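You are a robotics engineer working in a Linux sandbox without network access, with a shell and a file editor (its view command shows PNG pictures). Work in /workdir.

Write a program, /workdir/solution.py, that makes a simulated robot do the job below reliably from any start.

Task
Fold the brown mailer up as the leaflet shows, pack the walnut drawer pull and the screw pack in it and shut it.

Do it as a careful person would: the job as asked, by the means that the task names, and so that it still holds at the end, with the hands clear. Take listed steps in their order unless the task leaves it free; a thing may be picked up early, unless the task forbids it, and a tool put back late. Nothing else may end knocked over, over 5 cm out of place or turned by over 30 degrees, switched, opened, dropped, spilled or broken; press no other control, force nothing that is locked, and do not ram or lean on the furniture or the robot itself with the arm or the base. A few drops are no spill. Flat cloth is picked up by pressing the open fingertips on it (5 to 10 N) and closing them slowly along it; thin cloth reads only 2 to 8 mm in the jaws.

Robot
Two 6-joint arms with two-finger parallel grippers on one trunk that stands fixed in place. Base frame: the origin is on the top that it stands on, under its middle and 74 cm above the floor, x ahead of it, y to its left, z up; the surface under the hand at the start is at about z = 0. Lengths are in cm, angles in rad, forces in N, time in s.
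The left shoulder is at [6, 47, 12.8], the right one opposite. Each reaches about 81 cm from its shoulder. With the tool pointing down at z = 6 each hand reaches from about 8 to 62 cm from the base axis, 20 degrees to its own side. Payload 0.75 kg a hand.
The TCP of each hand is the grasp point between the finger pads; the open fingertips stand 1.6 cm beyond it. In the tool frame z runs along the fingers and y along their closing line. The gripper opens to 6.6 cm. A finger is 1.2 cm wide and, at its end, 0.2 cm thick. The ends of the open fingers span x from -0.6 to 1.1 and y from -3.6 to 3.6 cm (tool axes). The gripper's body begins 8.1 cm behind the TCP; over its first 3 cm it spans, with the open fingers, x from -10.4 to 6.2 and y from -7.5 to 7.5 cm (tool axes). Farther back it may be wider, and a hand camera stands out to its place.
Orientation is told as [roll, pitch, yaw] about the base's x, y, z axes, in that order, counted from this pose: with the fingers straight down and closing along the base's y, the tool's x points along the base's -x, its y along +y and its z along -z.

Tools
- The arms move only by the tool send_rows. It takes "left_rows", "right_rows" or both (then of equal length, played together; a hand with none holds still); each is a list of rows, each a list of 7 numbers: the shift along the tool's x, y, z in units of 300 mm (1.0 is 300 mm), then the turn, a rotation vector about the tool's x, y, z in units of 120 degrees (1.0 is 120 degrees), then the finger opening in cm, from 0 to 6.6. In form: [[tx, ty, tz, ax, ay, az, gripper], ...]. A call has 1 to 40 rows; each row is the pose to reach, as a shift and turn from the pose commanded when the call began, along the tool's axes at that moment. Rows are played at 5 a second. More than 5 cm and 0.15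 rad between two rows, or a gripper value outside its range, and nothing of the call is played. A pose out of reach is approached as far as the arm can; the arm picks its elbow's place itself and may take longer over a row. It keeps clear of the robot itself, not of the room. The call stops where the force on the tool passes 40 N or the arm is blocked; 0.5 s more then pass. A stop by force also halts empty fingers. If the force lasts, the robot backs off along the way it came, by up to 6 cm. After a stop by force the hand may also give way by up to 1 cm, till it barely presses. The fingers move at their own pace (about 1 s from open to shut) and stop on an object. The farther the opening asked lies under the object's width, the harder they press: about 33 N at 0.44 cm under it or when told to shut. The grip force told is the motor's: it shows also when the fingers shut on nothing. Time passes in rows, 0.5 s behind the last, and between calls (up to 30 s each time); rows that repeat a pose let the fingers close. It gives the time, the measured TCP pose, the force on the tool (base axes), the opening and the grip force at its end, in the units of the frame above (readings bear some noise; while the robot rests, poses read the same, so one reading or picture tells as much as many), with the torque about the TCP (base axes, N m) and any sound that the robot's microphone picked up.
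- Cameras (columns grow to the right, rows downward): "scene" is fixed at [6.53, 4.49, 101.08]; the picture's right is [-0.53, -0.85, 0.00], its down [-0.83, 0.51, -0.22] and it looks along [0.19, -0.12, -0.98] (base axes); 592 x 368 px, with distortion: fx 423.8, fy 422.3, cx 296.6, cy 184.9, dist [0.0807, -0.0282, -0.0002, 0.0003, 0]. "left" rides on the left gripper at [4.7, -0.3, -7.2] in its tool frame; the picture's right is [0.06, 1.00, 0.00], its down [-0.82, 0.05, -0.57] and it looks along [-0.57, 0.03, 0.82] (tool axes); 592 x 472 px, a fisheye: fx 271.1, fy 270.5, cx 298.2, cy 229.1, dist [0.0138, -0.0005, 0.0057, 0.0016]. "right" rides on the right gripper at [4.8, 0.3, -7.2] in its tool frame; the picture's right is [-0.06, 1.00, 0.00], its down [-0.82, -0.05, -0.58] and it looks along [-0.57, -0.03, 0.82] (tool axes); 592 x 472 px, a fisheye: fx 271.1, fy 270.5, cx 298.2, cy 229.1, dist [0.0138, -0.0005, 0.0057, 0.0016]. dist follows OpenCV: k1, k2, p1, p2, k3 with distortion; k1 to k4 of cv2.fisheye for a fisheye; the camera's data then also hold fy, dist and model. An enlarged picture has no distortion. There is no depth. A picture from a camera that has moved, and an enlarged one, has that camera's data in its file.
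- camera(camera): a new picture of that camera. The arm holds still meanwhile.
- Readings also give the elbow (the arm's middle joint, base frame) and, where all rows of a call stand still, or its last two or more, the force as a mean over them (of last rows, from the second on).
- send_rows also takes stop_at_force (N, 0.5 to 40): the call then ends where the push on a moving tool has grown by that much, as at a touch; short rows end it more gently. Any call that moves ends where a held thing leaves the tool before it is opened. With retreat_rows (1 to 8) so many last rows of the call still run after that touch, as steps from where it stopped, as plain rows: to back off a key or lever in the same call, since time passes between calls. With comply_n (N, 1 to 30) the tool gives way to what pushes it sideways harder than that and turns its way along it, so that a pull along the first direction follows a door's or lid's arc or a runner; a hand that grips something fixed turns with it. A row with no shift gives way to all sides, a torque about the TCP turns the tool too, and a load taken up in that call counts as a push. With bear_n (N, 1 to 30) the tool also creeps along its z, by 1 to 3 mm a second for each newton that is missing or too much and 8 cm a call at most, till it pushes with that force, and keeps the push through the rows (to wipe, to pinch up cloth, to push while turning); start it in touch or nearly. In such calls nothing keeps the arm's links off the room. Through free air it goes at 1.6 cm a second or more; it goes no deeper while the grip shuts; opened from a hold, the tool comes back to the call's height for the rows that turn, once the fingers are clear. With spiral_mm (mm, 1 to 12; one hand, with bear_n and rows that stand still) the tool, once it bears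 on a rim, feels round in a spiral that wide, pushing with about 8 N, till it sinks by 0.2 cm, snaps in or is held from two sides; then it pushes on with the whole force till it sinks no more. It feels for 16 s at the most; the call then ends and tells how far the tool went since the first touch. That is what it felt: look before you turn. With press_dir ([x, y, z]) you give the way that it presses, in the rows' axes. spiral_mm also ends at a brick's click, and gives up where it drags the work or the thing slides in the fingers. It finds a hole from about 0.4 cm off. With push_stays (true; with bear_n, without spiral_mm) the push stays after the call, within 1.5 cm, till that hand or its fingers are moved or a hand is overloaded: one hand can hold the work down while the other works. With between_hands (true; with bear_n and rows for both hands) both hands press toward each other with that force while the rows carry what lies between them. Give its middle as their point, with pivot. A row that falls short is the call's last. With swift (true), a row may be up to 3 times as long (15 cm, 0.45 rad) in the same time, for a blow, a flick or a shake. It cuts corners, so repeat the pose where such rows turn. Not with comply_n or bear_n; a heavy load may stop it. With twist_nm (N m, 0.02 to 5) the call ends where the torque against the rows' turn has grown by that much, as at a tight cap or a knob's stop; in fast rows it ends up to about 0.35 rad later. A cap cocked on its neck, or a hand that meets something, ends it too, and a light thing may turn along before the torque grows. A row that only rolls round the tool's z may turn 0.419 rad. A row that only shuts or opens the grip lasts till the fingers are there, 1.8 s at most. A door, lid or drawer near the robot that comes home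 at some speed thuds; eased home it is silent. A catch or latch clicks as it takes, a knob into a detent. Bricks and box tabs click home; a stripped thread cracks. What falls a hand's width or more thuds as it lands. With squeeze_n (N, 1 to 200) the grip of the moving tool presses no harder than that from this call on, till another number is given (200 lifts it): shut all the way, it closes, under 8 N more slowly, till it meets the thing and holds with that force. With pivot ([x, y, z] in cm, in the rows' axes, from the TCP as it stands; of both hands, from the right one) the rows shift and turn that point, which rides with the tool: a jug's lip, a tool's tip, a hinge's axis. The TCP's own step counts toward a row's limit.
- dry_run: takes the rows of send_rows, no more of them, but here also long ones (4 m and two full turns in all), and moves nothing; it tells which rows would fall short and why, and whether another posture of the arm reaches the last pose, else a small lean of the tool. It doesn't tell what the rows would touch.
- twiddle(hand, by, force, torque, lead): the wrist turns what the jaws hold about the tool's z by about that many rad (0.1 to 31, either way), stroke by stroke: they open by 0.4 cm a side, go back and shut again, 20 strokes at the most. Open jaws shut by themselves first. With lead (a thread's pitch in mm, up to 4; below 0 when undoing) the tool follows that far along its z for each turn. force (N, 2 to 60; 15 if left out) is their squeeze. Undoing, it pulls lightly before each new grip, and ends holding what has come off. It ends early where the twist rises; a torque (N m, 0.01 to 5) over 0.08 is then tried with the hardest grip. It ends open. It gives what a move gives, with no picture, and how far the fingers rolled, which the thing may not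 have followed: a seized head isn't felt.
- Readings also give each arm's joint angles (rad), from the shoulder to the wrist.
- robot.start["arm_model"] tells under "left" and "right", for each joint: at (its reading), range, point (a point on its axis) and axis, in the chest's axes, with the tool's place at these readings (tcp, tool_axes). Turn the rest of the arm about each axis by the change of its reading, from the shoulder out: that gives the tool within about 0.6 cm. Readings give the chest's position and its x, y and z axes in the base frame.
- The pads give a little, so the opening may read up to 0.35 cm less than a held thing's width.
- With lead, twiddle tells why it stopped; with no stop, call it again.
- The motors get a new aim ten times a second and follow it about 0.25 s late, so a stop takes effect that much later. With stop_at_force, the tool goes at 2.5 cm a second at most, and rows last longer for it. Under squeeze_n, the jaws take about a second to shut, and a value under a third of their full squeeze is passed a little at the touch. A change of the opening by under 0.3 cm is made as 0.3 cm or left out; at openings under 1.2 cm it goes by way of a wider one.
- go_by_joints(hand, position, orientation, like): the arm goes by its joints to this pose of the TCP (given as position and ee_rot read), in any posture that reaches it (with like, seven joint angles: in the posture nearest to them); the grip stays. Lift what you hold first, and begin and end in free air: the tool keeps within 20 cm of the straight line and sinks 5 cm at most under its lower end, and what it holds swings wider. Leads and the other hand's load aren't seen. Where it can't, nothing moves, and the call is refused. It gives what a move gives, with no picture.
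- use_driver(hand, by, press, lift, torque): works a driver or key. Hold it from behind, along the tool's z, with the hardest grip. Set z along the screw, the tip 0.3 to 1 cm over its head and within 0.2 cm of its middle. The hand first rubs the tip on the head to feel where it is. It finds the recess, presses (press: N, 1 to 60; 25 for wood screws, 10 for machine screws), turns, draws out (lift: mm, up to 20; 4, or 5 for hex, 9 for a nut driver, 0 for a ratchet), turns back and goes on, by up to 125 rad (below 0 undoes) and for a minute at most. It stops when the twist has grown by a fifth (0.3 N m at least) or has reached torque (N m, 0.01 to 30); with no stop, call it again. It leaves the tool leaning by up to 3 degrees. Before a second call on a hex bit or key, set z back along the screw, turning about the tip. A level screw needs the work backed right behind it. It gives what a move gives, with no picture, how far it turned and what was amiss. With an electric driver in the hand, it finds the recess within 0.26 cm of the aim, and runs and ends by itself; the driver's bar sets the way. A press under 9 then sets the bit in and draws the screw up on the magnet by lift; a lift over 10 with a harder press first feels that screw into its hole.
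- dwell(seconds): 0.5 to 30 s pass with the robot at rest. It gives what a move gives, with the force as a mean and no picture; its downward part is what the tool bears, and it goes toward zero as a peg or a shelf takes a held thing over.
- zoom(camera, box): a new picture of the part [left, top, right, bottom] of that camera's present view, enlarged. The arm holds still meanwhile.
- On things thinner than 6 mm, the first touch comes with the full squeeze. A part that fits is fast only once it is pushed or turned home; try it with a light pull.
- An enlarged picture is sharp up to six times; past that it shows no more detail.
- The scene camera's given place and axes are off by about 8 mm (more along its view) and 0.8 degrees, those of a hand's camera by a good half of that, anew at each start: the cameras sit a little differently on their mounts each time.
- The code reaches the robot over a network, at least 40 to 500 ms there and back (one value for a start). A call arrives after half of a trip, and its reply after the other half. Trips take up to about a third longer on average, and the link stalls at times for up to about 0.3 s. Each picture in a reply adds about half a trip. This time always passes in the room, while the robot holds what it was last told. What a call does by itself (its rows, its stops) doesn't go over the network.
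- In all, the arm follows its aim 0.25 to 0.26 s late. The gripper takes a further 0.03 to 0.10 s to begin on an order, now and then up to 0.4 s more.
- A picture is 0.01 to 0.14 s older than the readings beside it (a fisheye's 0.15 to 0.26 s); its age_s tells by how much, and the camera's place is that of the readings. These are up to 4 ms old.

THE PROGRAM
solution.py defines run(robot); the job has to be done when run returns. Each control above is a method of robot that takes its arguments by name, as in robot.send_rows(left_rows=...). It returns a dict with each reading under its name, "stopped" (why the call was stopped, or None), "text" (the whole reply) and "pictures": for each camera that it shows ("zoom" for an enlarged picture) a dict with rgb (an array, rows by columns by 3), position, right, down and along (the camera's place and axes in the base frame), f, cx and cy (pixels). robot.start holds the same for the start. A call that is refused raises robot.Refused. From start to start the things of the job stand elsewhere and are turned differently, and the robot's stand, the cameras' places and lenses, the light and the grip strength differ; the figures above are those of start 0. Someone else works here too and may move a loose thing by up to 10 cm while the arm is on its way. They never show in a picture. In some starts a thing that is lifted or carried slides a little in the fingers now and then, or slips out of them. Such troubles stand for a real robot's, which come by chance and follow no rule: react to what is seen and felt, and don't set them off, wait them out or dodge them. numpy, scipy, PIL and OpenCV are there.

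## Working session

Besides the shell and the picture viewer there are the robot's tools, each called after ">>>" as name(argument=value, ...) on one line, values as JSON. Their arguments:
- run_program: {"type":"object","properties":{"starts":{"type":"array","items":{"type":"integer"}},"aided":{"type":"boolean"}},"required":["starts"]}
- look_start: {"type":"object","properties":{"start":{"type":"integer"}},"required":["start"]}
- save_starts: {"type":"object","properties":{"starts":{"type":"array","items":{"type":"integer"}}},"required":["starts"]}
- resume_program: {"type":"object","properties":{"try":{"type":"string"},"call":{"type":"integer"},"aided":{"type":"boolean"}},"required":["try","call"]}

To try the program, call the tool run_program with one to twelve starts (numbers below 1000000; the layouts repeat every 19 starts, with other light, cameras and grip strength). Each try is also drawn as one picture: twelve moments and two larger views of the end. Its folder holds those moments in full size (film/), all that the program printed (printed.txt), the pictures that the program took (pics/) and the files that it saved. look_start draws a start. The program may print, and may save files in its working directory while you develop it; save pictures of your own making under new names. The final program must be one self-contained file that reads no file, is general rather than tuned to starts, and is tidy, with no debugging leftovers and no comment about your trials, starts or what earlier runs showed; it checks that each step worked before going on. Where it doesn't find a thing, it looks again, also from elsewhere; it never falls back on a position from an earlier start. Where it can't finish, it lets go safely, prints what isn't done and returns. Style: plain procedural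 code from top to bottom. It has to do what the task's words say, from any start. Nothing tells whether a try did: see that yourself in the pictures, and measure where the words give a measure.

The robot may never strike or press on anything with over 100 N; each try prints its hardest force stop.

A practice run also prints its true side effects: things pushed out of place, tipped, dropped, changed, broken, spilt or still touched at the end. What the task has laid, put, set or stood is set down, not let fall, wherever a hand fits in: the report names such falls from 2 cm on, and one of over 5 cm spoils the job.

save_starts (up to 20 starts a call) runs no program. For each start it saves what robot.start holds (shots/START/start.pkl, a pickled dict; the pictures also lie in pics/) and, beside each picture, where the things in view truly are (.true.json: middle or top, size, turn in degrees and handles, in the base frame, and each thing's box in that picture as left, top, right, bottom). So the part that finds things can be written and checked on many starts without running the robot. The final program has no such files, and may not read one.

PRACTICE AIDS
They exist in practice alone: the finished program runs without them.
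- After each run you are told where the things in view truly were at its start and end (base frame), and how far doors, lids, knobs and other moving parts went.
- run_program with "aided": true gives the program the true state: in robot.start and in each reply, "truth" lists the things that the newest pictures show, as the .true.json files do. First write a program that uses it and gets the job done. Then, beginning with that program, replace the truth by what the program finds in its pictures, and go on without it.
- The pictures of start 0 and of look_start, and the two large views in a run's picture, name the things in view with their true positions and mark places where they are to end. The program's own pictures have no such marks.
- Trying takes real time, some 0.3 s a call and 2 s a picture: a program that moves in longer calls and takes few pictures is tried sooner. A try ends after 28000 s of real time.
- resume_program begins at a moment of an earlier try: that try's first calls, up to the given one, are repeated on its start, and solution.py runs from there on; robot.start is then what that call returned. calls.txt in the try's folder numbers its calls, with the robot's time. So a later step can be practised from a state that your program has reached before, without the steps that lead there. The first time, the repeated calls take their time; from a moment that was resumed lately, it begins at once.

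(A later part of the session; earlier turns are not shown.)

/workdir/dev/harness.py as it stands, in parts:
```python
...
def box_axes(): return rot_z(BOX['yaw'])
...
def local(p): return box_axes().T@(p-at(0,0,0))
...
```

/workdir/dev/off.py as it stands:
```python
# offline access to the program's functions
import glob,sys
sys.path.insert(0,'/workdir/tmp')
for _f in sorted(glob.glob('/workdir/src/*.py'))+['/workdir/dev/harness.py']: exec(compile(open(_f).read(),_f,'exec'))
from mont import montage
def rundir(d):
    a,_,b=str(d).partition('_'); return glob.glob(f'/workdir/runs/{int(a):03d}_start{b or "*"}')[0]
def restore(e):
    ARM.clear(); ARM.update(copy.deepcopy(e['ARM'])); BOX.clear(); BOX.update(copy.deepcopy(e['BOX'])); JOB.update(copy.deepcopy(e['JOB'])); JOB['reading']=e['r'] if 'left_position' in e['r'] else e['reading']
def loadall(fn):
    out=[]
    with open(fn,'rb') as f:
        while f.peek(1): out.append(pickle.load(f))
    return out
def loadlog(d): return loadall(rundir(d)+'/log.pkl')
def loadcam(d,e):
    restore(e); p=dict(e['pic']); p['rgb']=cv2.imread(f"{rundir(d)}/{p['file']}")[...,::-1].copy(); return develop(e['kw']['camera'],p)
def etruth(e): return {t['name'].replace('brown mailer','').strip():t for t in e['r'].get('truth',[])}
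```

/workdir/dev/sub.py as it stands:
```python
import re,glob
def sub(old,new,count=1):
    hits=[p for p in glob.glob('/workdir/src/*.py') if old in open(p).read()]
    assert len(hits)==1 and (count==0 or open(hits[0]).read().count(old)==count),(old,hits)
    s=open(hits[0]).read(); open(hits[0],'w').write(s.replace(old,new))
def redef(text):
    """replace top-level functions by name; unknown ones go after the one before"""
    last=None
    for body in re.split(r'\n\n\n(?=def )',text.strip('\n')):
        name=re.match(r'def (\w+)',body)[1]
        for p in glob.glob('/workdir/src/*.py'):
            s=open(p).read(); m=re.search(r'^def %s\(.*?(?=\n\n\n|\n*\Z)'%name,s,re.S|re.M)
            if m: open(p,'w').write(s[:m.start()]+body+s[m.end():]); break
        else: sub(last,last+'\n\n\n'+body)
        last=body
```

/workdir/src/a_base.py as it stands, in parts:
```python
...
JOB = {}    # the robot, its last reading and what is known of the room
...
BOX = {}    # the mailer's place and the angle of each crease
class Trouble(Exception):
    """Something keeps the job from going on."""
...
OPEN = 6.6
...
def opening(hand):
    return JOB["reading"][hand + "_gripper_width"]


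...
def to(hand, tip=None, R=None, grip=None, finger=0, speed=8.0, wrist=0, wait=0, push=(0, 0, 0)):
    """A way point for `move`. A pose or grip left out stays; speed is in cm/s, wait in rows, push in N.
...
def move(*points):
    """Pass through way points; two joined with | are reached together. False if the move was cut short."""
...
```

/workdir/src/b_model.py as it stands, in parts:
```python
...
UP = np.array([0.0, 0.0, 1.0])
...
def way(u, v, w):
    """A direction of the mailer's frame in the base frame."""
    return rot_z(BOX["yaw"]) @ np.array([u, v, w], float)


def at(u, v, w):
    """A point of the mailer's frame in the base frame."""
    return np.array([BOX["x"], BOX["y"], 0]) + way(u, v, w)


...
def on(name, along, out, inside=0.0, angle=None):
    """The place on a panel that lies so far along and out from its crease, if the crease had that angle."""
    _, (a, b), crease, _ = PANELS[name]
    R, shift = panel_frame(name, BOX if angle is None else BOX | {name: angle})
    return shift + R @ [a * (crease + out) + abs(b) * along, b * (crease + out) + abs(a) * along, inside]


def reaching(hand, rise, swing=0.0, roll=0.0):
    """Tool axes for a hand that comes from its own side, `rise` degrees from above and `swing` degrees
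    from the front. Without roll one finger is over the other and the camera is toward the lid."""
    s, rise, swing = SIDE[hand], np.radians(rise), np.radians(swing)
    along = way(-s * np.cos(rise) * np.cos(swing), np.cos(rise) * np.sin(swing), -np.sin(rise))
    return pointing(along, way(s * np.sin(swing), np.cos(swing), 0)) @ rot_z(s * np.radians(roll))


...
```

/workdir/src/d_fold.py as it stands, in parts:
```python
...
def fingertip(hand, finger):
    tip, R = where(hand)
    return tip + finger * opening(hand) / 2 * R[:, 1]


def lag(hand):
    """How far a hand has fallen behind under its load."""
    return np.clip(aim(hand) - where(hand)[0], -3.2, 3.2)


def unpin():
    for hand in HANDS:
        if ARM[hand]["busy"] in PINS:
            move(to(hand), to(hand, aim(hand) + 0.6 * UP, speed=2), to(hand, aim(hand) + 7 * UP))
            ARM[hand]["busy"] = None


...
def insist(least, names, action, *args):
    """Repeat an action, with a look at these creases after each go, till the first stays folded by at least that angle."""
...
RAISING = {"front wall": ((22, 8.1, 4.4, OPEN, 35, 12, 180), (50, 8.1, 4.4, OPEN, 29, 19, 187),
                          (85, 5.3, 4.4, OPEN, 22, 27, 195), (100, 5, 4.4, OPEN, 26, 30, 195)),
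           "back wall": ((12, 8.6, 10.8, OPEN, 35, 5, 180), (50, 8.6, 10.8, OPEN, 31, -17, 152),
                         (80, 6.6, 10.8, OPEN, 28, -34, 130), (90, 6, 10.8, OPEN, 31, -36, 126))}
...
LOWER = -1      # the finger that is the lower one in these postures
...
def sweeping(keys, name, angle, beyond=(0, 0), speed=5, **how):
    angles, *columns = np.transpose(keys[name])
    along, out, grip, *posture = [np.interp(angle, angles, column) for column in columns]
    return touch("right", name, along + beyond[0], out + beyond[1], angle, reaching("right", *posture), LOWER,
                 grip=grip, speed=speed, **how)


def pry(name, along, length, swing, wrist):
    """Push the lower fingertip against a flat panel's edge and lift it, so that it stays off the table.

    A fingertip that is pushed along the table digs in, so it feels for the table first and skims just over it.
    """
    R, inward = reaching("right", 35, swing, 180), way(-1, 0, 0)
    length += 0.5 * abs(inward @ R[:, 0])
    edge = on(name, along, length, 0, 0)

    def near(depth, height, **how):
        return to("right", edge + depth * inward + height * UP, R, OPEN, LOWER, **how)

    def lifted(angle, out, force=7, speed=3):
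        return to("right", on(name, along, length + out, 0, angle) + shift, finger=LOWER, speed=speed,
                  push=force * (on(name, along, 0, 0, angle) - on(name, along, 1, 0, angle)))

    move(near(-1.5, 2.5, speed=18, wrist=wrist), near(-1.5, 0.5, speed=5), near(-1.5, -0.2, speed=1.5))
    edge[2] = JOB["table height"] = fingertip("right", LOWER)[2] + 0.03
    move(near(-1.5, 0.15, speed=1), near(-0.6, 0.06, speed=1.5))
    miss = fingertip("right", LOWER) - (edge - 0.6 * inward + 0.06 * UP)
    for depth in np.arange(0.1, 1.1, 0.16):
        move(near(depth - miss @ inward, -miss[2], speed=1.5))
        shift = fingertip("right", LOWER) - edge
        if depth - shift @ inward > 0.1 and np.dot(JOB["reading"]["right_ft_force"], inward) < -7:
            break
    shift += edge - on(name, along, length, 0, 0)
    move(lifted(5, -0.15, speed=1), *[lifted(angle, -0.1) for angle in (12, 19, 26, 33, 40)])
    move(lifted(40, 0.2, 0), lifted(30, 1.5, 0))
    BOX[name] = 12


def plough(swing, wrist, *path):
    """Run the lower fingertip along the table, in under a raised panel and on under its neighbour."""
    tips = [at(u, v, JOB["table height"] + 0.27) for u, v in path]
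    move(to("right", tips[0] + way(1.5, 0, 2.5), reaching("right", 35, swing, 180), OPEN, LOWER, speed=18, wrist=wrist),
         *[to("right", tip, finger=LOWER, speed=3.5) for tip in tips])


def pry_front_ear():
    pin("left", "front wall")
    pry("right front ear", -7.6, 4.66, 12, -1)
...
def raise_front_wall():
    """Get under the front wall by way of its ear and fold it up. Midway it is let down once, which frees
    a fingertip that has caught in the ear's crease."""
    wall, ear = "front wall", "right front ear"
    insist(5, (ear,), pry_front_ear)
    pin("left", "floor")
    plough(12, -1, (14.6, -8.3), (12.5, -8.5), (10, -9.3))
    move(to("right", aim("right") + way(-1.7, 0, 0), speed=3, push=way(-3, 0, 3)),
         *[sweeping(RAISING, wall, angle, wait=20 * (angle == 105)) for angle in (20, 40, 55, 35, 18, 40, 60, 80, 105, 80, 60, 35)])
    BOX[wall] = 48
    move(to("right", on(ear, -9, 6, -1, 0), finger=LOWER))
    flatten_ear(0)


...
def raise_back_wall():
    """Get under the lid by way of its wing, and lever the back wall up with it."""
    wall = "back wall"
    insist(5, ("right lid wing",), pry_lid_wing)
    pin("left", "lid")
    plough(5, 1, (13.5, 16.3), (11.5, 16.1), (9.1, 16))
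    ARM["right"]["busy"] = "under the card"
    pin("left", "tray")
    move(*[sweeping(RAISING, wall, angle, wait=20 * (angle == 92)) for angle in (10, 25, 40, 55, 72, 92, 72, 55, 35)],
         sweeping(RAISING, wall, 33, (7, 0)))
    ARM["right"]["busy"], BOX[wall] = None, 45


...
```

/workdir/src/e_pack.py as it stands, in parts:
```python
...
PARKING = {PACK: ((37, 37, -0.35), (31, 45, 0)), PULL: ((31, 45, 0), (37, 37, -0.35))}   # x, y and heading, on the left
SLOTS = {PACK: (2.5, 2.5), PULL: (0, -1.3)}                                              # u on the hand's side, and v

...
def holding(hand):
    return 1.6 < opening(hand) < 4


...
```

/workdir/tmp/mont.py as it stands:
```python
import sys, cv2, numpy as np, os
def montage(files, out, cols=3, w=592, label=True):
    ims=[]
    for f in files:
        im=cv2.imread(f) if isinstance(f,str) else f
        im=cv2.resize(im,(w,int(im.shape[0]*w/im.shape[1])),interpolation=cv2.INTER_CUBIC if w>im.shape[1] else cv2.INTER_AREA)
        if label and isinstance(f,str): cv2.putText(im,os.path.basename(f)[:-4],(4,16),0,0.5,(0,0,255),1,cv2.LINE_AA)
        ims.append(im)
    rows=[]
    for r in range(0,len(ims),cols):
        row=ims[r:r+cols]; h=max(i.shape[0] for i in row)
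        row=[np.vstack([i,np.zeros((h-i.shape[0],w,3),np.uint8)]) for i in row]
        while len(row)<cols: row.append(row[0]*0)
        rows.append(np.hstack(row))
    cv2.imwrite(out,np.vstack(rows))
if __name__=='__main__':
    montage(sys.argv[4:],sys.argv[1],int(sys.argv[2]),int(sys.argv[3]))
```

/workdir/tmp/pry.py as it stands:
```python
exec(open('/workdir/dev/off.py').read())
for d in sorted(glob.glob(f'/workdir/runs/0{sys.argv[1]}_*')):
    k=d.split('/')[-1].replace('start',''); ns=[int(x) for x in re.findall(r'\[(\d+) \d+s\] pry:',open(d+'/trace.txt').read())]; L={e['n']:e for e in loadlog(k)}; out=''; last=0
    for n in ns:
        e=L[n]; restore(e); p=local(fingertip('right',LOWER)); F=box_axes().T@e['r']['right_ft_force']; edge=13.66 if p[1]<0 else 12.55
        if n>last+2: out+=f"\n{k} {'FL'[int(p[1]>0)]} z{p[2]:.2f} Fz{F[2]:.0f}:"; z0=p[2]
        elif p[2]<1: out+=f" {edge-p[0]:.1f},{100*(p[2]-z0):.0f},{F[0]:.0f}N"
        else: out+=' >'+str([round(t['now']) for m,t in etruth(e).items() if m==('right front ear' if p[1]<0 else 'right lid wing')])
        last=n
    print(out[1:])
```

```bash
cd /workdir && python3 tmp/pry.py 53; ./brief 53
```

```text
053_19 F z0.23 Fz14: -0.9,2,6N -0.1,1,13N >[30] >[9]
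053_19 L z0.16 Fz2: -0.7,11,4N -0.1,12,6N -0.1,8,13N >[32] >[11]
053_22 F z0.22 Fz13: -0.9,1,11N -0.3,-4,19N >[33] >[11]
053_22 L z0.23 Fz9: -0.5,14,5N -0.2,7,8N >[33] >[11]
053_23 F z0.26 Fz16: -1.0,-1,15N 0.0,-1,16N 0.0,-2,18N >[34] >[11]
053_23 L z0.21 Fz7: -0.7,5,4N -0.1,7,8N >[32] >[11]
053_24 F z0.34 Fz15: -0.8,-0,13N 0.1,8,5N 0.3,5,5N 0.3,-2,5N 0.4,0,5N 0.5,0,9N >[30] >[9]
053_24 L z0.05 Fz3: -0.7,11,4N -0.0,4,7N 0.0,3,10N >[27] >[8]
053_26 F z0.23 Fz14: -0.9,-0,7N -0.1,2,6N -0.1,-0,10N >[32] >[11]
053_26 L z0.14 Fz5: -0.7,8,4N -0.1,2,6N -0.1,-1,6N -0.0,-1,12N >[31] >[10]
053_29 F z0.21 Fz14: -0.8,13,4N -0.1,0,8N 0.0,-2,15N >[30] >[9]
053_29 L z-0.01 Fz4: -0.6,9,4N -0.2,-0,8N >[31] >[10]
053_30 F z0.29 Fz19: -0.7,4,4N -0.1,9,4N -0.0,1,9N >[32] >[10]
053_30 L z0.10 Fz6: -0.6,10,4N -0.1,-1,5N -0.1,-1,10N >[33] >[11]
053_31 F z0.19 Fz10: -1.0,2,14N -0.6,3,-2N -0.5,3,-1N -0.3,1,-1N -0.1,0,16N >[30] >[9]
053_31 L z0.19 Fz5: -0.7,9,4N -0.2,2,5N -0.1,-2,13N >[30] >[10]
053_35 F z0.16 Fz10: -0.8,2,4N -0.1,3,6N -0.1,2,15N >[34] >[11]
053_35 L z0.09 Fz6: -0.6,8,3N -0.1,7,6N -0.1,4,9N >[34] >[12]
053_37 F z0.19 Fz13: -1.0,-1,10N 0.1,4,5N 0.2,-1,11N 0.2,-0,15N 0.2,-1,21N >[30] >[10]
053_37 L z0.09 Fz4: -0.7,12,4N 0.1,2,5N 0.1,1,8N >[30] >[10]
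== runs/053_start19
[27 37s] spot pack right None [40.0, -21.4, 1.1] 174.0 0
  ! 245 heard: click
  ! 279 heard: click
[346 899s] spot pack scene [ 19.4  -1.3 108.4] [20.9, -0.9, 1.4] -88.0 0
  ! 351 stopped in row 6 (right hand): the held thing left the tool
[355 918s] spot pull scene None [24.9, -30.5, 1.1] -155.0 90
[373 964s] take Trouble('the walnut drawer pull cannot be picked up')
[373 964s] MARK fail: lbe=89 llw=103 low=90 lwt=92 l=-21 rbe=89 rfe=90 riw=101 rlw=103 row=90 rwt=78 tf=51 | 18.3,1.6,-88 | l[0 0 0] r[-1  1 -2]
== runs/053_start22
  ! 275 heard: click
  ! 310 heard: click
[418 1018s] MARK 12 shut the lid: lbe=89 lfe=89 liw=86 llw=103 low=90 lwt=94 rbe=90 rfe=89 riw=99 rlw=103 row=90 rwt=80 | 17.2,1.9,-88 | l[-1 -1  0]g6.37 r[-1  0  1]
== runs/053_start23
  ! 247 heard: click
  ! 282 heard: click
[393 934s] MARK 12 shut the lid: lbe=89 lfe=89 liw=86 llw=103 low=90 lwt=93 l=88 rbe=89 riw=91 rlw=103 row=90 rwt=89 | 16.9,1.6,-93 | l[ 1 -1  1]g6.40 r[ 1  0 -1]
== runs/053_start24
[24 26s] spot pack scene [ 28.2 -25.2 185.3] [27.0, -25.2, 1.1] -168.0 0
[28 36s] spot pull scene [ 17.8 -27.9  57.4] [16.1, -28.4, 1.3] -128.0 0
  ! 182 stopped in row 27 (right hand): 40 N
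  ! 290 heard: click
  ! 323 heard: click
[327 800s] see fold_side d[1 0 0] bw=90/89 fw=89/90 low=89/90? lwt=71/91 liw=119/88 BAD
[404 1023s] spot pull scene [ 20.1   1.6 -86.3] [18.5, 2.0, 1.6] -88.0 0
[430 1093s] MARK 12 shut the lid: lbe=89 lfe=89 liw=84 llw=103 low=90 lwt=95 l=88 rbe=89 riw=91 rlw=103 row=90 rwt=89 | 18.9,2.5,-89 | l[ 1 -1  1]g6.40 r[0 3 0]
== runs/053_start26
[171 417s] see fold_back_wall d[-1  0  0] bw=88/88 rbe=-12/-12 rlw=9/13 BAD
  ! 247 heard: click
  ! 282 heard: click
  ! 375 stopped in row 2 (right hand): 44 N
[442 1247s]  Trouble('the lid does not stay shut')
[442 1247s] MARK fail: lbe=89 lfe=89 liw=86 llw=110 low=90 lwt=93 l=79 rbe=89 riw=96 rlw=103 row=90 rwt=83 | 16.0,2.2,-97 | l[1 0 1]g6.43 r[-2  0  0]
== runs/053_start29
  ! 245 heard: click
  ! 278 heard: click
[386 930s] MARK 12 shut the lid: lbe=89 lfe=89 liw=85 llw=103 low=90 lwt=94 l=88 rbe=89 rfe=89 riw=90 rlw=103 row=90 rwt=89 | 16.3,1.6,-93 | l[0 0 0] r[-1  1 -1]
== runs/053_start30
[27 33s] spot pack right [ 44.5 -31.2 -79.2] [42.6, -31.2, 1.1] 95.0 0
  ! 248 heard: click
  ! 281 heard: click
[390 959s] MARK 12 shut the lid: lbe=90 lfe=89 liw=84 llw=103 low=90 lwt=95 rbe=90 rfe=89 riw=100 rlw=103 row=90 rwt=78 | 17.5,1.2,-92 | l[1 1 1]g6.40 r[-2  0 -2]
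== runs/053_start31
  ! 89 stopped in row 4 (right hand): 40 N
  ! 90 stopped in row 4 (right hand): 51 N
  ! 91 stopped in row 4 (right hand): 40 N
  ! 92 stopped in row 4 (right hand): 46 N
  ! 247 heard: click
  ! 279 heard: click
[318 795s] see fold_wings_and_flap d[-3  0  1] l=-28/-20 BAD rlw=6/11?
[330 846s] see fold_wings_and_flap d[-4  0  1] BAD rlw=104/103? l=-29/-21 BAD
[391 986s] MARK 12 shut the lid: lbe=90 lfe=89 liw=84 llw=103 low=90 lwt=95 l=89 rbe=89 riw=88 rlw=103 row=90 rwt=91 | 16.0,1.3,-96 | l[3 0 0]g6.39 r[ 1  0 -1]
== runs/053_start35
  ! 117 stopped in row 2 (left hand): 40 N
  ! 254 heard: click
  ! 287 heard: click
[396 949s] MARK 12 shut the lid: lbe=89 lfe=89 liw=84 llw=103 low=90 lwt=95 l=88 rbe=90 rfe=90 riw=106 rlw=103 row=90 rwt=73 | 15.9,0.3,-93 | l[ 1 -1  1]g6.41 r[ 0  2 -2]
== runs/053_start37
[30 39s] spot pull scene None [31.0, -29.9, 1.3] -11.0 0
  ! 256 heard: click
  ! 289 heard: click
[396 1004s] MARK 12 shut the lid: lbe=90 lfe=89 liw=84 llw=103 low=90 lwt=95 l=88 rbe=89 riw=87 rlw=103 row=90 rwt=92 | 17.6,1.9,-95 | l[0 1 0] r[-1  0 -1]
```

```bash
cd /workdir && ls runs/053_start19; cat dev/off.py; ./tr 53 24 84 112; ./tr 53 24 165 200
```

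```text
calls.txt
film
film.png
fits.pkl
log.pkl
notes.txt
p
pics
printed.txt
solution.py
state_133.pkl
state_170.pkl
state_215.pkl
state_23.pkl
state_249.pkl
state_283.pkl
state_330.pkl
state_346.pkl
state_373.pkl
state_45.pkl
state_81.pkl
trace.txt
# offline access to the program's functions
import glob,sys
sys.path.insert(0,'/workdir/tmp')
for _f in sorted(glob.glob('/workdir/src/*.py'))+['/workdir/dev/harness.py']: exec(compile(open(_f).read(),_f,'exec'))
from mont import montage
def rundir(d):
    a,_,b=str(d).partition('_'); return glob.glob(f'/workdir/runs/{int(a):03d}_start{b or "*"}')[0]
def restore(e):
    ARM.clear(); ARM.update(copy.deepcopy(e['ARM'])); BOX.clear(); BOX.update(copy.deepcopy(e['BOX'])); JOB.update(copy.deepcopy(e['JOB'])); JOB['reading']=e['r'] if 'left_position' in e['r'] else e['reading']
def loadall(fn):
    out=[]
    with open(fn,'rb') as f:
        while f.peek(1): out.append(pickle.load(f))
    return out
def loadlog(d): return loadall(rundir(d)+'/log.pkl')
def loadcam(d,e):
    restore(e); p=dict(e['pic']); p['rgb']=cv2.imread(f"{rundir(d)}/{p['file']}")[...,::-1].copy(); return develop(e['kw']['camera'],p)
def etruth(e): return {t['name'].replace('brown mailer','').strip():t for t in e['r'].get('truth',[])}
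[84] survey [18.3 0.1 -89.6] shift [1.06 0. -0. ] views 13
[84] MARK 3 r to its place: | 17.2,0.1,-89 | l[0 -1 0] r[1 0 0]
[86] pin: | 17.2,0.1,-89 | l[1 0 0]g5.16 r[2 2 -2]
[88] see pin d[0 -2 -1]
[91] pry: | 17.2,0.1,-89 | l[1 0 0]g5.16 r[-1 -1 4]
[92] pry: | 17.2,0.1,-89 | l[0 0 0]g5.16 r[1 0 -1]
[93] pry: | 17.2,0.1,-89 | l[0 0 0]g5.16 r[0 1 -1]
[94] pry: | 17.2,0.1,-89 | l[0 0 0]g5.16 r[0 0 -1]
[95] pry: | 17.2,0.1,-89 | l[0 0 0]g5.16 r[1 0 -2]
[96] pry: | 17.2,0.1,-89 | l[0 0 0]g5.16 r[1 0 -1]
[97] pry: | 17.2,0.1,-89 | l[0 0 0]g5.16 r[2 0 -1]
[98] pry: rfe=30 | 17.2,0.1,-90 | l[0 0 0]g5.16 r[4 -1 -6]
[99] pry: rfe=9 | 17.2,0.1,-90 | l[0 0 0]g5.16 r[0 1 0]
[104] see raise_front_wall d[-1 -2 0] rfe=9/9
[105] unpin: | 17.2,0.1,-90 | l[-1 -2 -1]g5.16 r[-1 -1 0]
[106] pin: | 17.2,0.1,-90 | l[-1 2 -1] r[-1 -1 1]
[108] see pin d[-1 -1 0]
[111] plough: rfe=22 | 17.2,0.2,-90 | l[-2 2 -1] r[1 0 -1]
[165] unpin: rlw=8 | 20.0,5.5,-99 | l[0 1 1] r[0 0 -1]
[166] pin: | 20.1,5.6,-99 | l[0 -2 -1] r[0 0 -1]
[168] raise_back_wall: | 20.1,5.6,-99 | l[-1 -2 -1] r[0 -1 0]
[171] see fold_back_wall d[-1 -1 0] bw=0/0 rlw=7/8?
[172] unpin: | 20.0,5.6,-99 | l[0 -1 0] r[0 1 1]
[173] slide_blank: | 17.8,1.4,-91 | l[-2 1 -1] r[1 1 0]
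[178] see bring_back d[-1 -1 0]
[179] pin: | 17.8,1.4,-91 | l[-2 1 -2] r[2 1 2]
[181] see pin d[-1 -1 0]
 ! 182 stopped in row 27 (right hand): 40 N
[182] plough: rlw=2 | 18.8,2.0,-89 | l[-13 11 -2] r[0 0 0]
[183] unpin: rlw=7 | 18.8,2.0,-89 | l[1 -1 -2] r[0 0 0]
[184] pin: | 18.8,1.9,-89 | l[0 -4 0] r[0 0 0]
[186] raise_back_wall: bw=49 rlw=13 | 18.8,2.0,-89 | l[0 -4 -1] r[-1 0 -3]
[189] see fold_back_wall d[0 -2 0] bw=49/49 rlw=15/13?
[190] unpin: | 18.8,2.0,-89 | l[0 -4 -2] r[1 0 -1]
[191] pin: | 18.8,2.0,-89 | l[0 -2 0] r[0 1 0]
[193] see pin d[-1 -2 0]
[194] overfold: bw=78 l=2 | 18.8,2.0,-89 | l[0 -2 0] r[1 3 -2]
[195] overfold: bw=94 | 18.8,2.0,-89 | l[0 -2 0] r[2 3 0]
[196] overfold: bw=110 | 18.8,2.0,-89 | l[0 -2 0] r[2 6 1]
[197] overfold: bw=127 | 18.8,2.0,-89 | l[0 -2 0] r[2 5 3]
[198] overfold: bw=139 lbe=-4 l=7 rbe=-4 | 18.8,2.0,-89 | l[0 -2 0] r[-1 8 7]
[199] overfold: bw=142 lbe=-9 rbe=-9 | 18.8,2.0,-89 | l[0 -2 0] r[-3 8 8]
```

```bash
cd /workdir && cat > tmp/pl.py <<'E'
exec(open('/workdir/dev/off.py').read())
for d in sorted(glob.glob(f'/workdir/runs/0{sys.argv[1]}_*')):
    k=d.split('/')[-1].replace('start',''); ns=[int(x) for x in re.findall(r'\[(\d+) \d+s\] plough:',open(d+'/trace.txt').read())]; L={e['n']:e for e in loadlog(k)}; out=k
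    for n in ns:
        e=L[n]; restore(e); p=local(fingertip('right',LOWER)); F=box_axes().T@e['r']['right_ft_force']
        out+=f" | {'FL'[int(p[1]>0)]} {np.round(100*box_axes().T@-lag('right')).astype(int)} F{np.round(F).astype(int)}"
    print(out)
E
python3 tmp/pl.py 53; grep "spot" runs/053_start19/trace.txt | head -12;  grep "spot" runs/053_start30/trace.txt | head -8; grep "spot" runs/053_start37/trace.txt | head -8
```

```text
053_19 | F [ 24   1 -13] F[8 0 1] | L [ 35  12 -17] F[ 6 -5  1]
053_22 | F [ 21   6 -18] F[6 0 1] | L [ 31   8 -21] F[ 6 -4  2]
053_23 | F [ 21   2 -20] F[5 0 1] | L [ 24  18 -24] F[ 5 -3  2]
053_24 | F [ 13  -3 -15] F[5 0 1] | L [192 163 -48] F[ 32 -12  14] | L [236 174 -51] F[ 1 -1  0]
053_26 | F [ 16   7 -22] F[5 1 1] | L [ 27  10 -27] F[ 7 -4  2]
053_29 | F [ 16   8 -11] F[7 0 0] | L [ 29  27 -19] F[ 7 -3  2]
053_30 | F [ 18   5 -14] F[6 0 1] | L [ 33  13 -22] F[ 6 -3  1]
053_31 | F [ 21  -4 -22] F[ 6 -1  1] | L [ 33  26 -27] F[ 6 -4  2]
053_35 | F [ 11  -7 -22] F[5 2 1] | L [ 31  13 -20] F[ 6 -4  2]
053_37 | F [ 23  -1 -19] F[6 0 2] | L [ 30  12 -27] F[ 6 -4  2]
[24 28s] spot pack scene None [40.0, -21.4, 1.1] 174.0 0
[27 37s] spot pack right None [40.0, -21.4, 1.1] 174.0 0
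[28 37s] spot pack scene [ 39.3 -20.7 181.1] [40.0, -21.4, 1.1] 174.0 0
[30 42s] spot pack right [ 39.5 -20.9  -4.5] [40.0, -21.4, 1.1] 174.0 0
[31 42s] spot pull scene [ 18.1 -27.3  94.5] [18.9, -28.0, 1.3] -86.0 0
[33 46s] spot pull right [ 18.2 -27.9 -85.9] [18.9, -28.0, 1.3] -86.0 0
[35 48s] spot pull right [ 18.1 -27.9 -85.9] [18.9, -28.0, 1.3] -86.0 0
[41 66s] spot pack right [ 39.5 -20.9  -4.8] [40.0, -21.4, 1.1] 174.0 0
[334 877s] spot pack right [ 37.1 -36.7  21.7] [37.8, -37.1, 1.1] -160.0 0
[346 899s] spot pack scene [ 19.4  -1.3 108.4] [20.9, -0.9, 1.4] -88.0 0
[348 906s] spot pull right [ 31.1 -44.9  -0.3] [31.7, -45.0, 1.3] 180.0 0
[355 918s] spot pull scene None [24.9, -30.5, 1.1] -155.0 90
[24 25s] spot pack scene None [42.6, -31.2, 1.1] 95.0 0
[27 33s] spot pack right [ 44.5 -31.2 -79.2] [42.6, -31.2, 1.1] 95.0 0
[29 36s] spot pack right [ 43.8 -31.2 -83. ] [42.6, -31.2, 1.1] 95.0 0
[30 36s] spot pull scene [ 12.4 -23.6 -98.6] [11.6, -23.5, 1.3] -98.0 0
[32 39s] spot pull right [ 12.1 -23.3 -98.6] [11.6, -23.5, 1.3] -98.0 0
[34 42s] spot pack right [ 43.7 -31.2 -81.8] [42.6, -31.2, 1.1] 95.0 0
[40 59s] spot pull right [ 12.  -23.3 -98.5] [11.6, -23.5, 1.3] -98.0 0
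[336 839s] spot pack right [ 37.1 -37.7  17.1] [36.3, -37.0, 1.1] 18.0 0
[24 27s] spot pack scene None [22.1, -22.1, 1.1] 146.0 0
[27 36s] spot pack right [ 22.2 -22.5 144.1] [22.1, -22.1, 1.1] 146.0 0
[29 39s] spot pack right [ 22.3 -22.1 147.2] [22.1, -22.1, 1.1] 146.0 0
[30 39s] spot pull scene None [31.0, -29.9, 1.3] -11.0 0
[32 42s] spot pull right [ 31.1 -30.4 168.9] [31.0, -29.9, 1.3] -11.0 0
[34 47s] spot pull right [ 31.1 -30.2 -10.9] [31.0, -29.9, 1.3] -11.0 0
[36 48s] spot pull right [ 31.1 -30.2 -10.9] [31.0, -29.9, 1.3] -11.0 0
[42 64s] spot pack right [ 22.3 -22.  -31.9] [22.1, -22.1, 1.1] 146.0 0
```

```bash
cd /workdir && ./tr 53 24 111 164; grep -A1 "survey \[" runs/053_start*/trace.txt | grep -v survey | grep -v "^--" | awk 'NR%2==0'
```

```text
[111] plough: rfe=22 | 17.2,0.2,-90 | l[-2 2 -1] r[1 0 -1]
[113] raise_front_wall: fw=34 rfe=35 | 18.7,1.9,-98 | l[-10 13 -1] r[1 1 0]
[114] raise_front_wall: | 18.7,1.9,-98 | l[-10 13 -1] r[0 0 0]
[115] flatten_ear: | 18.7,1.8,-98 | l[-10 13 -1] r[-1 -1 0]
[120] see fold_front_wall d[0 -1 0] fw=33/34 rfe=35/35
[124] flatten_ear: fw=26 rfe=10 | 18.6,1.8,-98 | l[-11 11 -1] r[0 0 -1]
[129] see fold_front_wall d[1 -1 0] fw=27/26 rfe=10/10
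[130] unpin: | 18.5,1.6,-98 | l[0 2 1] r[1 0 3]
[131] pin: | 18.5,1.6,-98 | l[-1 0 -1] r[1 0 3]
[133] see pin d[0 -2 0]
[137] overfold: fw=65 rfe=16 | 18.7,2.3,-101 | l[-6 2 -1] r[6 -16 -11]
[138] overfold: fw=89 | 18.8,2.4,-101 | l[-7 3 -1] r[-1 -15 -2]
[139] overfold: fw=103 | 18.9,2.3,-100 | l[-6 4 -1] r[-3 -28 2]
[140] overfold: fw=136 lfe=-3 rfe=-2 | 19.2,2.1,-98 | l[-7 6 -1] r[-6 -21 2]
[141] overfold: fw=143 lfe=-17 rfe=-18 | 19.2,2.1,-98 | l[-7 6 -1] r[-8 -16 8]
[142] overfold: fw=147 lfe=-27 rfe=-28 | 19.2,2.1,-98 | l[-7 6 -1] r[-10 -9 12]
[144] overfold: fw=150 lfe=-40 rfe=-41 | 19.2,2.0,-98 | l[-7 6 -1] r[-8 -8 9]
[145] overfold: fw=89 lfe=-21 rfe=-11 | 19.2,2.0,-98 | l[-7 6 -1] r[1 0 0]
[150] see fold_front_wall d[-1 -1 0] fw=88/89 rfe=-11/-11
[150] MARK 4 the front wall: fw=89 lfe=-21 rfe=-11 | 19.2,2.0,-98 | l[-7 6 -1] r[0 -1 0]
[151] unpin: | 19.1,1.9,-98 | l[0 2 0] r[0 -1 0]
[152] pin: | 19.1,2.0,-98 | l[-2 0 -2] r[0 -1 1]
[154] see pin d[-1 -1 0]
[155] pry: | 19.1,2.0,-98 | l[-2 0 -2] r[1 1 0]
[156] pry: | 19.1,2.0,-98 | l[-2 0 -2] r[1 0 0]
[157] pry: | 19.1,2.0,-98 | l[-3 0 -2] r[1 0 0]
[158] pry: | 19.1,2.0,-98 | l[-3 0 -2] r[3 0 0]
[159] pry: rlw=27 | 19.1,2.3,-99 | l[-4 0 -2] r[3 -2 -8]
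[160] pry: rlw=8 | 19.1,2.3,-99 | l[-4 0 -2] r[0 -1 0]
[163] see raise_back_wall d[-1 -1 0] rlw=7/8
[164] plough: rlw=2 | 20.3,3.3,-97 | l[-19 10 -3] r[19 16 -5]
runs/053_start19/trace.txt-[ 5.  6.  2. -7. 24.  9.] [ -1.   5.  -5.  -4.  40. -18.]
runs/053_start22/trace.txt-[ -7.  15. -24. -11.  19. -59.] [ 26.   8.  -8. -90.  28.  45.]
runs/053_start23/trace.txt-[  3.  -0.  -0. -22. -13.  -5.] [-21.  -4.   1.  40.  12.  -4.]
runs/053_start24/trace.txt-[ -5.  17. -11.  35. -36. -21.] [ -7.  16. -10. -16. -22.  25.]
runs/053_start26/trace.txt-[-10.   9.  -5.  35. -10. -19.] [  9.   9. -11. -26.  -3.  13.]
runs/053_start29/trace.txt-[-13.   3. -12.   6. -21.   3.] [  9.  13.  -9. -60.  17. -10.]
runs/053_start30/trace.txt-[-11.   6.   1.  41. -36.  30.] [ 16.   8.  -5. -52. -27.  -9.]
runs/053_start31/trace.txt-[ 35.  -6.   5. -65.  18. -70.] [ 13.  -3.   3.  -7. -44.  -1.]
runs/053_start35/trace.txt-[  0.  -9.   3. -37. -34.  12.] [-29.  -9.  14.  45.  16.  -7.]
runs/053_start37/trace.txt-[  1.  15. -13.   3.  -1. -31.] [ 16.  13.  -3. -79.  -3. -25.]
```

```bash
cd /workdir && cat > tmp/ed.py <<'E'
exec(open('/workdir/dev/sub.py').read())
redef('''
def pry(name, along, length, swing, wrist):
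    """Push the lower fingertip against a flat panel's edge and lift it, so that it stays off the table.

    A fingertip that is pushed along the table digs in, so it feels for the table first and skims just over it.
    Where table and edge were felt is kept for the moves that follow.
    """
    R, inward = reaching("right", 35, swing, 180), way(-1, 0, 0)
    length += 0.5 * abs(inward @ R[:, 0])
    edge = on(name, along, length, 0, 0)

    def near(depth, height, **how):
        return to("right", edge + depth * inward + height * UP, R, OPEN, LOWER, **how)

    def lifted(angle, out, force=7, speed=3):
        return to("right", on(name, along, length + out, 0, angle) + shift, finger=LOWER, speed=speed, wait=12 * (angle > 40),
                  push=force * (on(name, along, 0, 0, angle) - on(name, along, 1, 0, angle)))

    move(near(-1.5, 2.5, speed=18, wrist=wrist), near(-1.5, 0.5, speed=5), near(-1.5, -0.2, speed=1.5))
    for height in (-0.35, -0.5, -0.65):
        if lag("right")[2] > -0.22 and JOB["reading"]["right_ft_force"][2] < 9:
            move(near(-1.5, height, speed=1.5))
    edge[2] = fingertip("right", LOWER)[2] + 0.04
    move(near(-1.5, 0.22, speed=1), near(-0.6, 0.13, speed=1.5))
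    miss = np.clip(fingertip("right", LOWER) - (edge - 0.6 * inward + 0.13 * UP), -0.25, 0.25)
    for depth in np.arange(0.1, 1.3, 0.16):
        went = move(near(depth - miss @ inward, -miss[2], speed=1.5))
        shift = fingertip("right", LOWER) - edge
        if not went or depth - shift @ inward > 0.1 and resistance(inward) > 7:
            if shift @ inward > -0.45:
                break
            miss[2] -= 0.1
            move(near(-1.2, 0.1 - miss[2], speed=1.5))
    JOB["felt"] = edge[2] * UP + max(shift @ inward + 0.1, 0) * inward
    shift += edge - on(name, along, length, 0, 0)
    move(lifted(5, -0.15, speed=1), *[lifted(angle, -0.1) for angle in (12, 19, 26, 33, 39, 44)])
    move(lifted(40, 0.2, 0), lifted(30, 1.5, 0))
    BOX[name] = 13


def plough(swing, wrist, *path):
    """Run the lower fingertip along the table, in under a raised panel and on under its neighbour.
    If it catches on the panel's edge or on the table, it backs off and tries another height."""
    for height in (0.2, 0.05, 0.35, -0.1):
        outside, within, end = (at(u, v, height) + JOB["felt"] for u, v in path)
        if move(to("right", outside + way(1.5, 0, 2.5), reaching("right", 35, swing, 180), OPEN, LOWER, speed=18, wrist=wrist),
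                to("right", outside + way(0.5, 0, 0), finger=LOWER, speed=3.5, wait=1),
                to("right", within, finger=LOWER, speed=3)) and resistance(way(-1, 0, 0)) < 12:
            return move(to("right", end + 0.08 * UP, finger=LOWER, speed=3.5))
        move(to("right", outside + way(0.5, 0, 0.1), finger=LOWER, speed=3))
    raise Trouble("the fingertip does not get under the card")
''')
sub('''def unpin():''','''def resistance(direction):
    """The force that holds the right hand back on its way."""
    return -np.dot(JOB["reading"]["right_ft_force"], direction)


def unpin():''')
sub('''sweeping(RAISING, wall, angle, wait=20 * (angle == 105)) for angle in (20, 40, 55, 35, 18, 40, 60, 80, 105, 80, 60, 35)])''',
'''sweeping(RAISING, wall, angle, lead=JOB["felt"] * [1, 1, 0], wait=20 * (angle == 105))
           for angle in (20, 40, 55, 35, 18, 40, 60, 80, 105, 80, 60, 35)])''')
sub('insist(5, (ear,)','insist(7, (ear,)')
sub('insist(5, ("right lid wing",)','insist(7, ("right lid wing",)')
sub('return 1.6 < opening(hand) < 4','return 0.6 < opening(hand) < 4')
sub('PULL: (0, -1.3)}','PULL: (0, -1.6)}')
E
python3 tmp/ed.py; ./tr 53 26 362 380; ./tr 53 23 376 393
```

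```text
[363] see lies_in_tray d[-1 -1 0]
[364] spot pull scene [17.2 1.3 -89.3] [16.8, 1.3, 1.6] -89.0 0
[364] MARK 11 he drawer pull: lbe=89 lfe=89 liw=100 llw=103 low=90 lwt=79 l=-20 rbe=89 riw=100 rlw=103 row=90 rwt=78 tf=49 | 18.0,1.5,-90 | l[-1 -1 -6
[367] see shut_lid d[-1 -1 0] l=-22/-20 tf=48/49
[370] pin: bw=89 fw=90 liw=85 lwt=95 rfe=89 | 18.0,1.5,-90 t2 | l[-2 -2 -5]g3.29 r[-3 1 2]
[371] lead_lid: | 18.0,4.0,-89 t18 | l[-15 -6 -23] r[0 0 -2]
[372] lead_lid: | 17.9,4.0,-90 t17 | l[-15 -6 -23] r[1 4 1]
[373] lead_lid: | 17.7,4.1,-91 t17 | l[-16 -7 -22]g2.84 r[1 11 8]
[374] lead_lid: rbe=91 rfe=91 | 17.3,4.2,-93 t9 | l[-17 -6 -22]g3.46 r[7 14 5]
 ! 375 stopped in row 2 (right hand): 44 N
[375] lead_lid: liw=84 riw=98 rwt=81 | 17.6,4.3,-91 t6 | l[-17 -6 -22]g3.60 r[0 0 0]
[376] lead_lid: | 17.2,4.2,-94 t5 | l[-17 -6 -21]g3.64 r[10 22 5]
 ! 377 stopped in row 9 (left hand): the held thing left the tool
[378] unpin: liw=88 lwt=91 rbe=89 rfe=89 riw=96 rwt=84 | 17.0,1.6,-94 | l[-1 -1 -2] r[0 0 0]g4.63
[379] lead_lid: | 17.0,1.6,-94 | l[0 -1 -1] r[1 1 -2]g4.63
 ! 376 stopped in row 2 (right hand): the held thing left the tool
[377] lead_lid: l=58 tf=117 | 17.4,1.7,-91 | l[-4 0 -5]g3.43 r[-4 -10 3]g4.21
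[378] lead_lid: l=66 | 17.5,1.8,-91 | l[-4 0 -5]g3.47 r[-3 -8 1]g4.84
 ! 379 stopped in row 7 (right hand): the held thing left the tool
[380] lead_lid: liw=85 l=71 tf=102 | 17.4,1.8,-91 | l[-4 0 -4]g3.39 r[0 7 2]
[381] unpin: | 17.1,1.8,-92 | l[-2 0 -5] r[-1 3 2]
[382] lead_lid: l=86 tf=93 | 17.0,1.8,-93 | l[-2 0 -4] r[-1 3 2]
[385] lead_lid: l=88 tf=91 | 16.9,1.6,-93 | l[0 1 -1] r[1 2 0]
[386] lead_lid: | 16.9,1.6,-93 | l[0 1 0] r[-1 0 -2]
[393] see shut_lid d[0 0 0] l=89/88 tf=85/91?
[393] MARK 12 shut the lid: lbe=89 lfe=89 liw=86 llw=103 low=90 lwt=93 l=88 rbe=89 riw=91 rlw=103 row=90 rwt=89 | 16.9,1.6,-93 | l[1 -1 1]g6.40 r[1 0 
```

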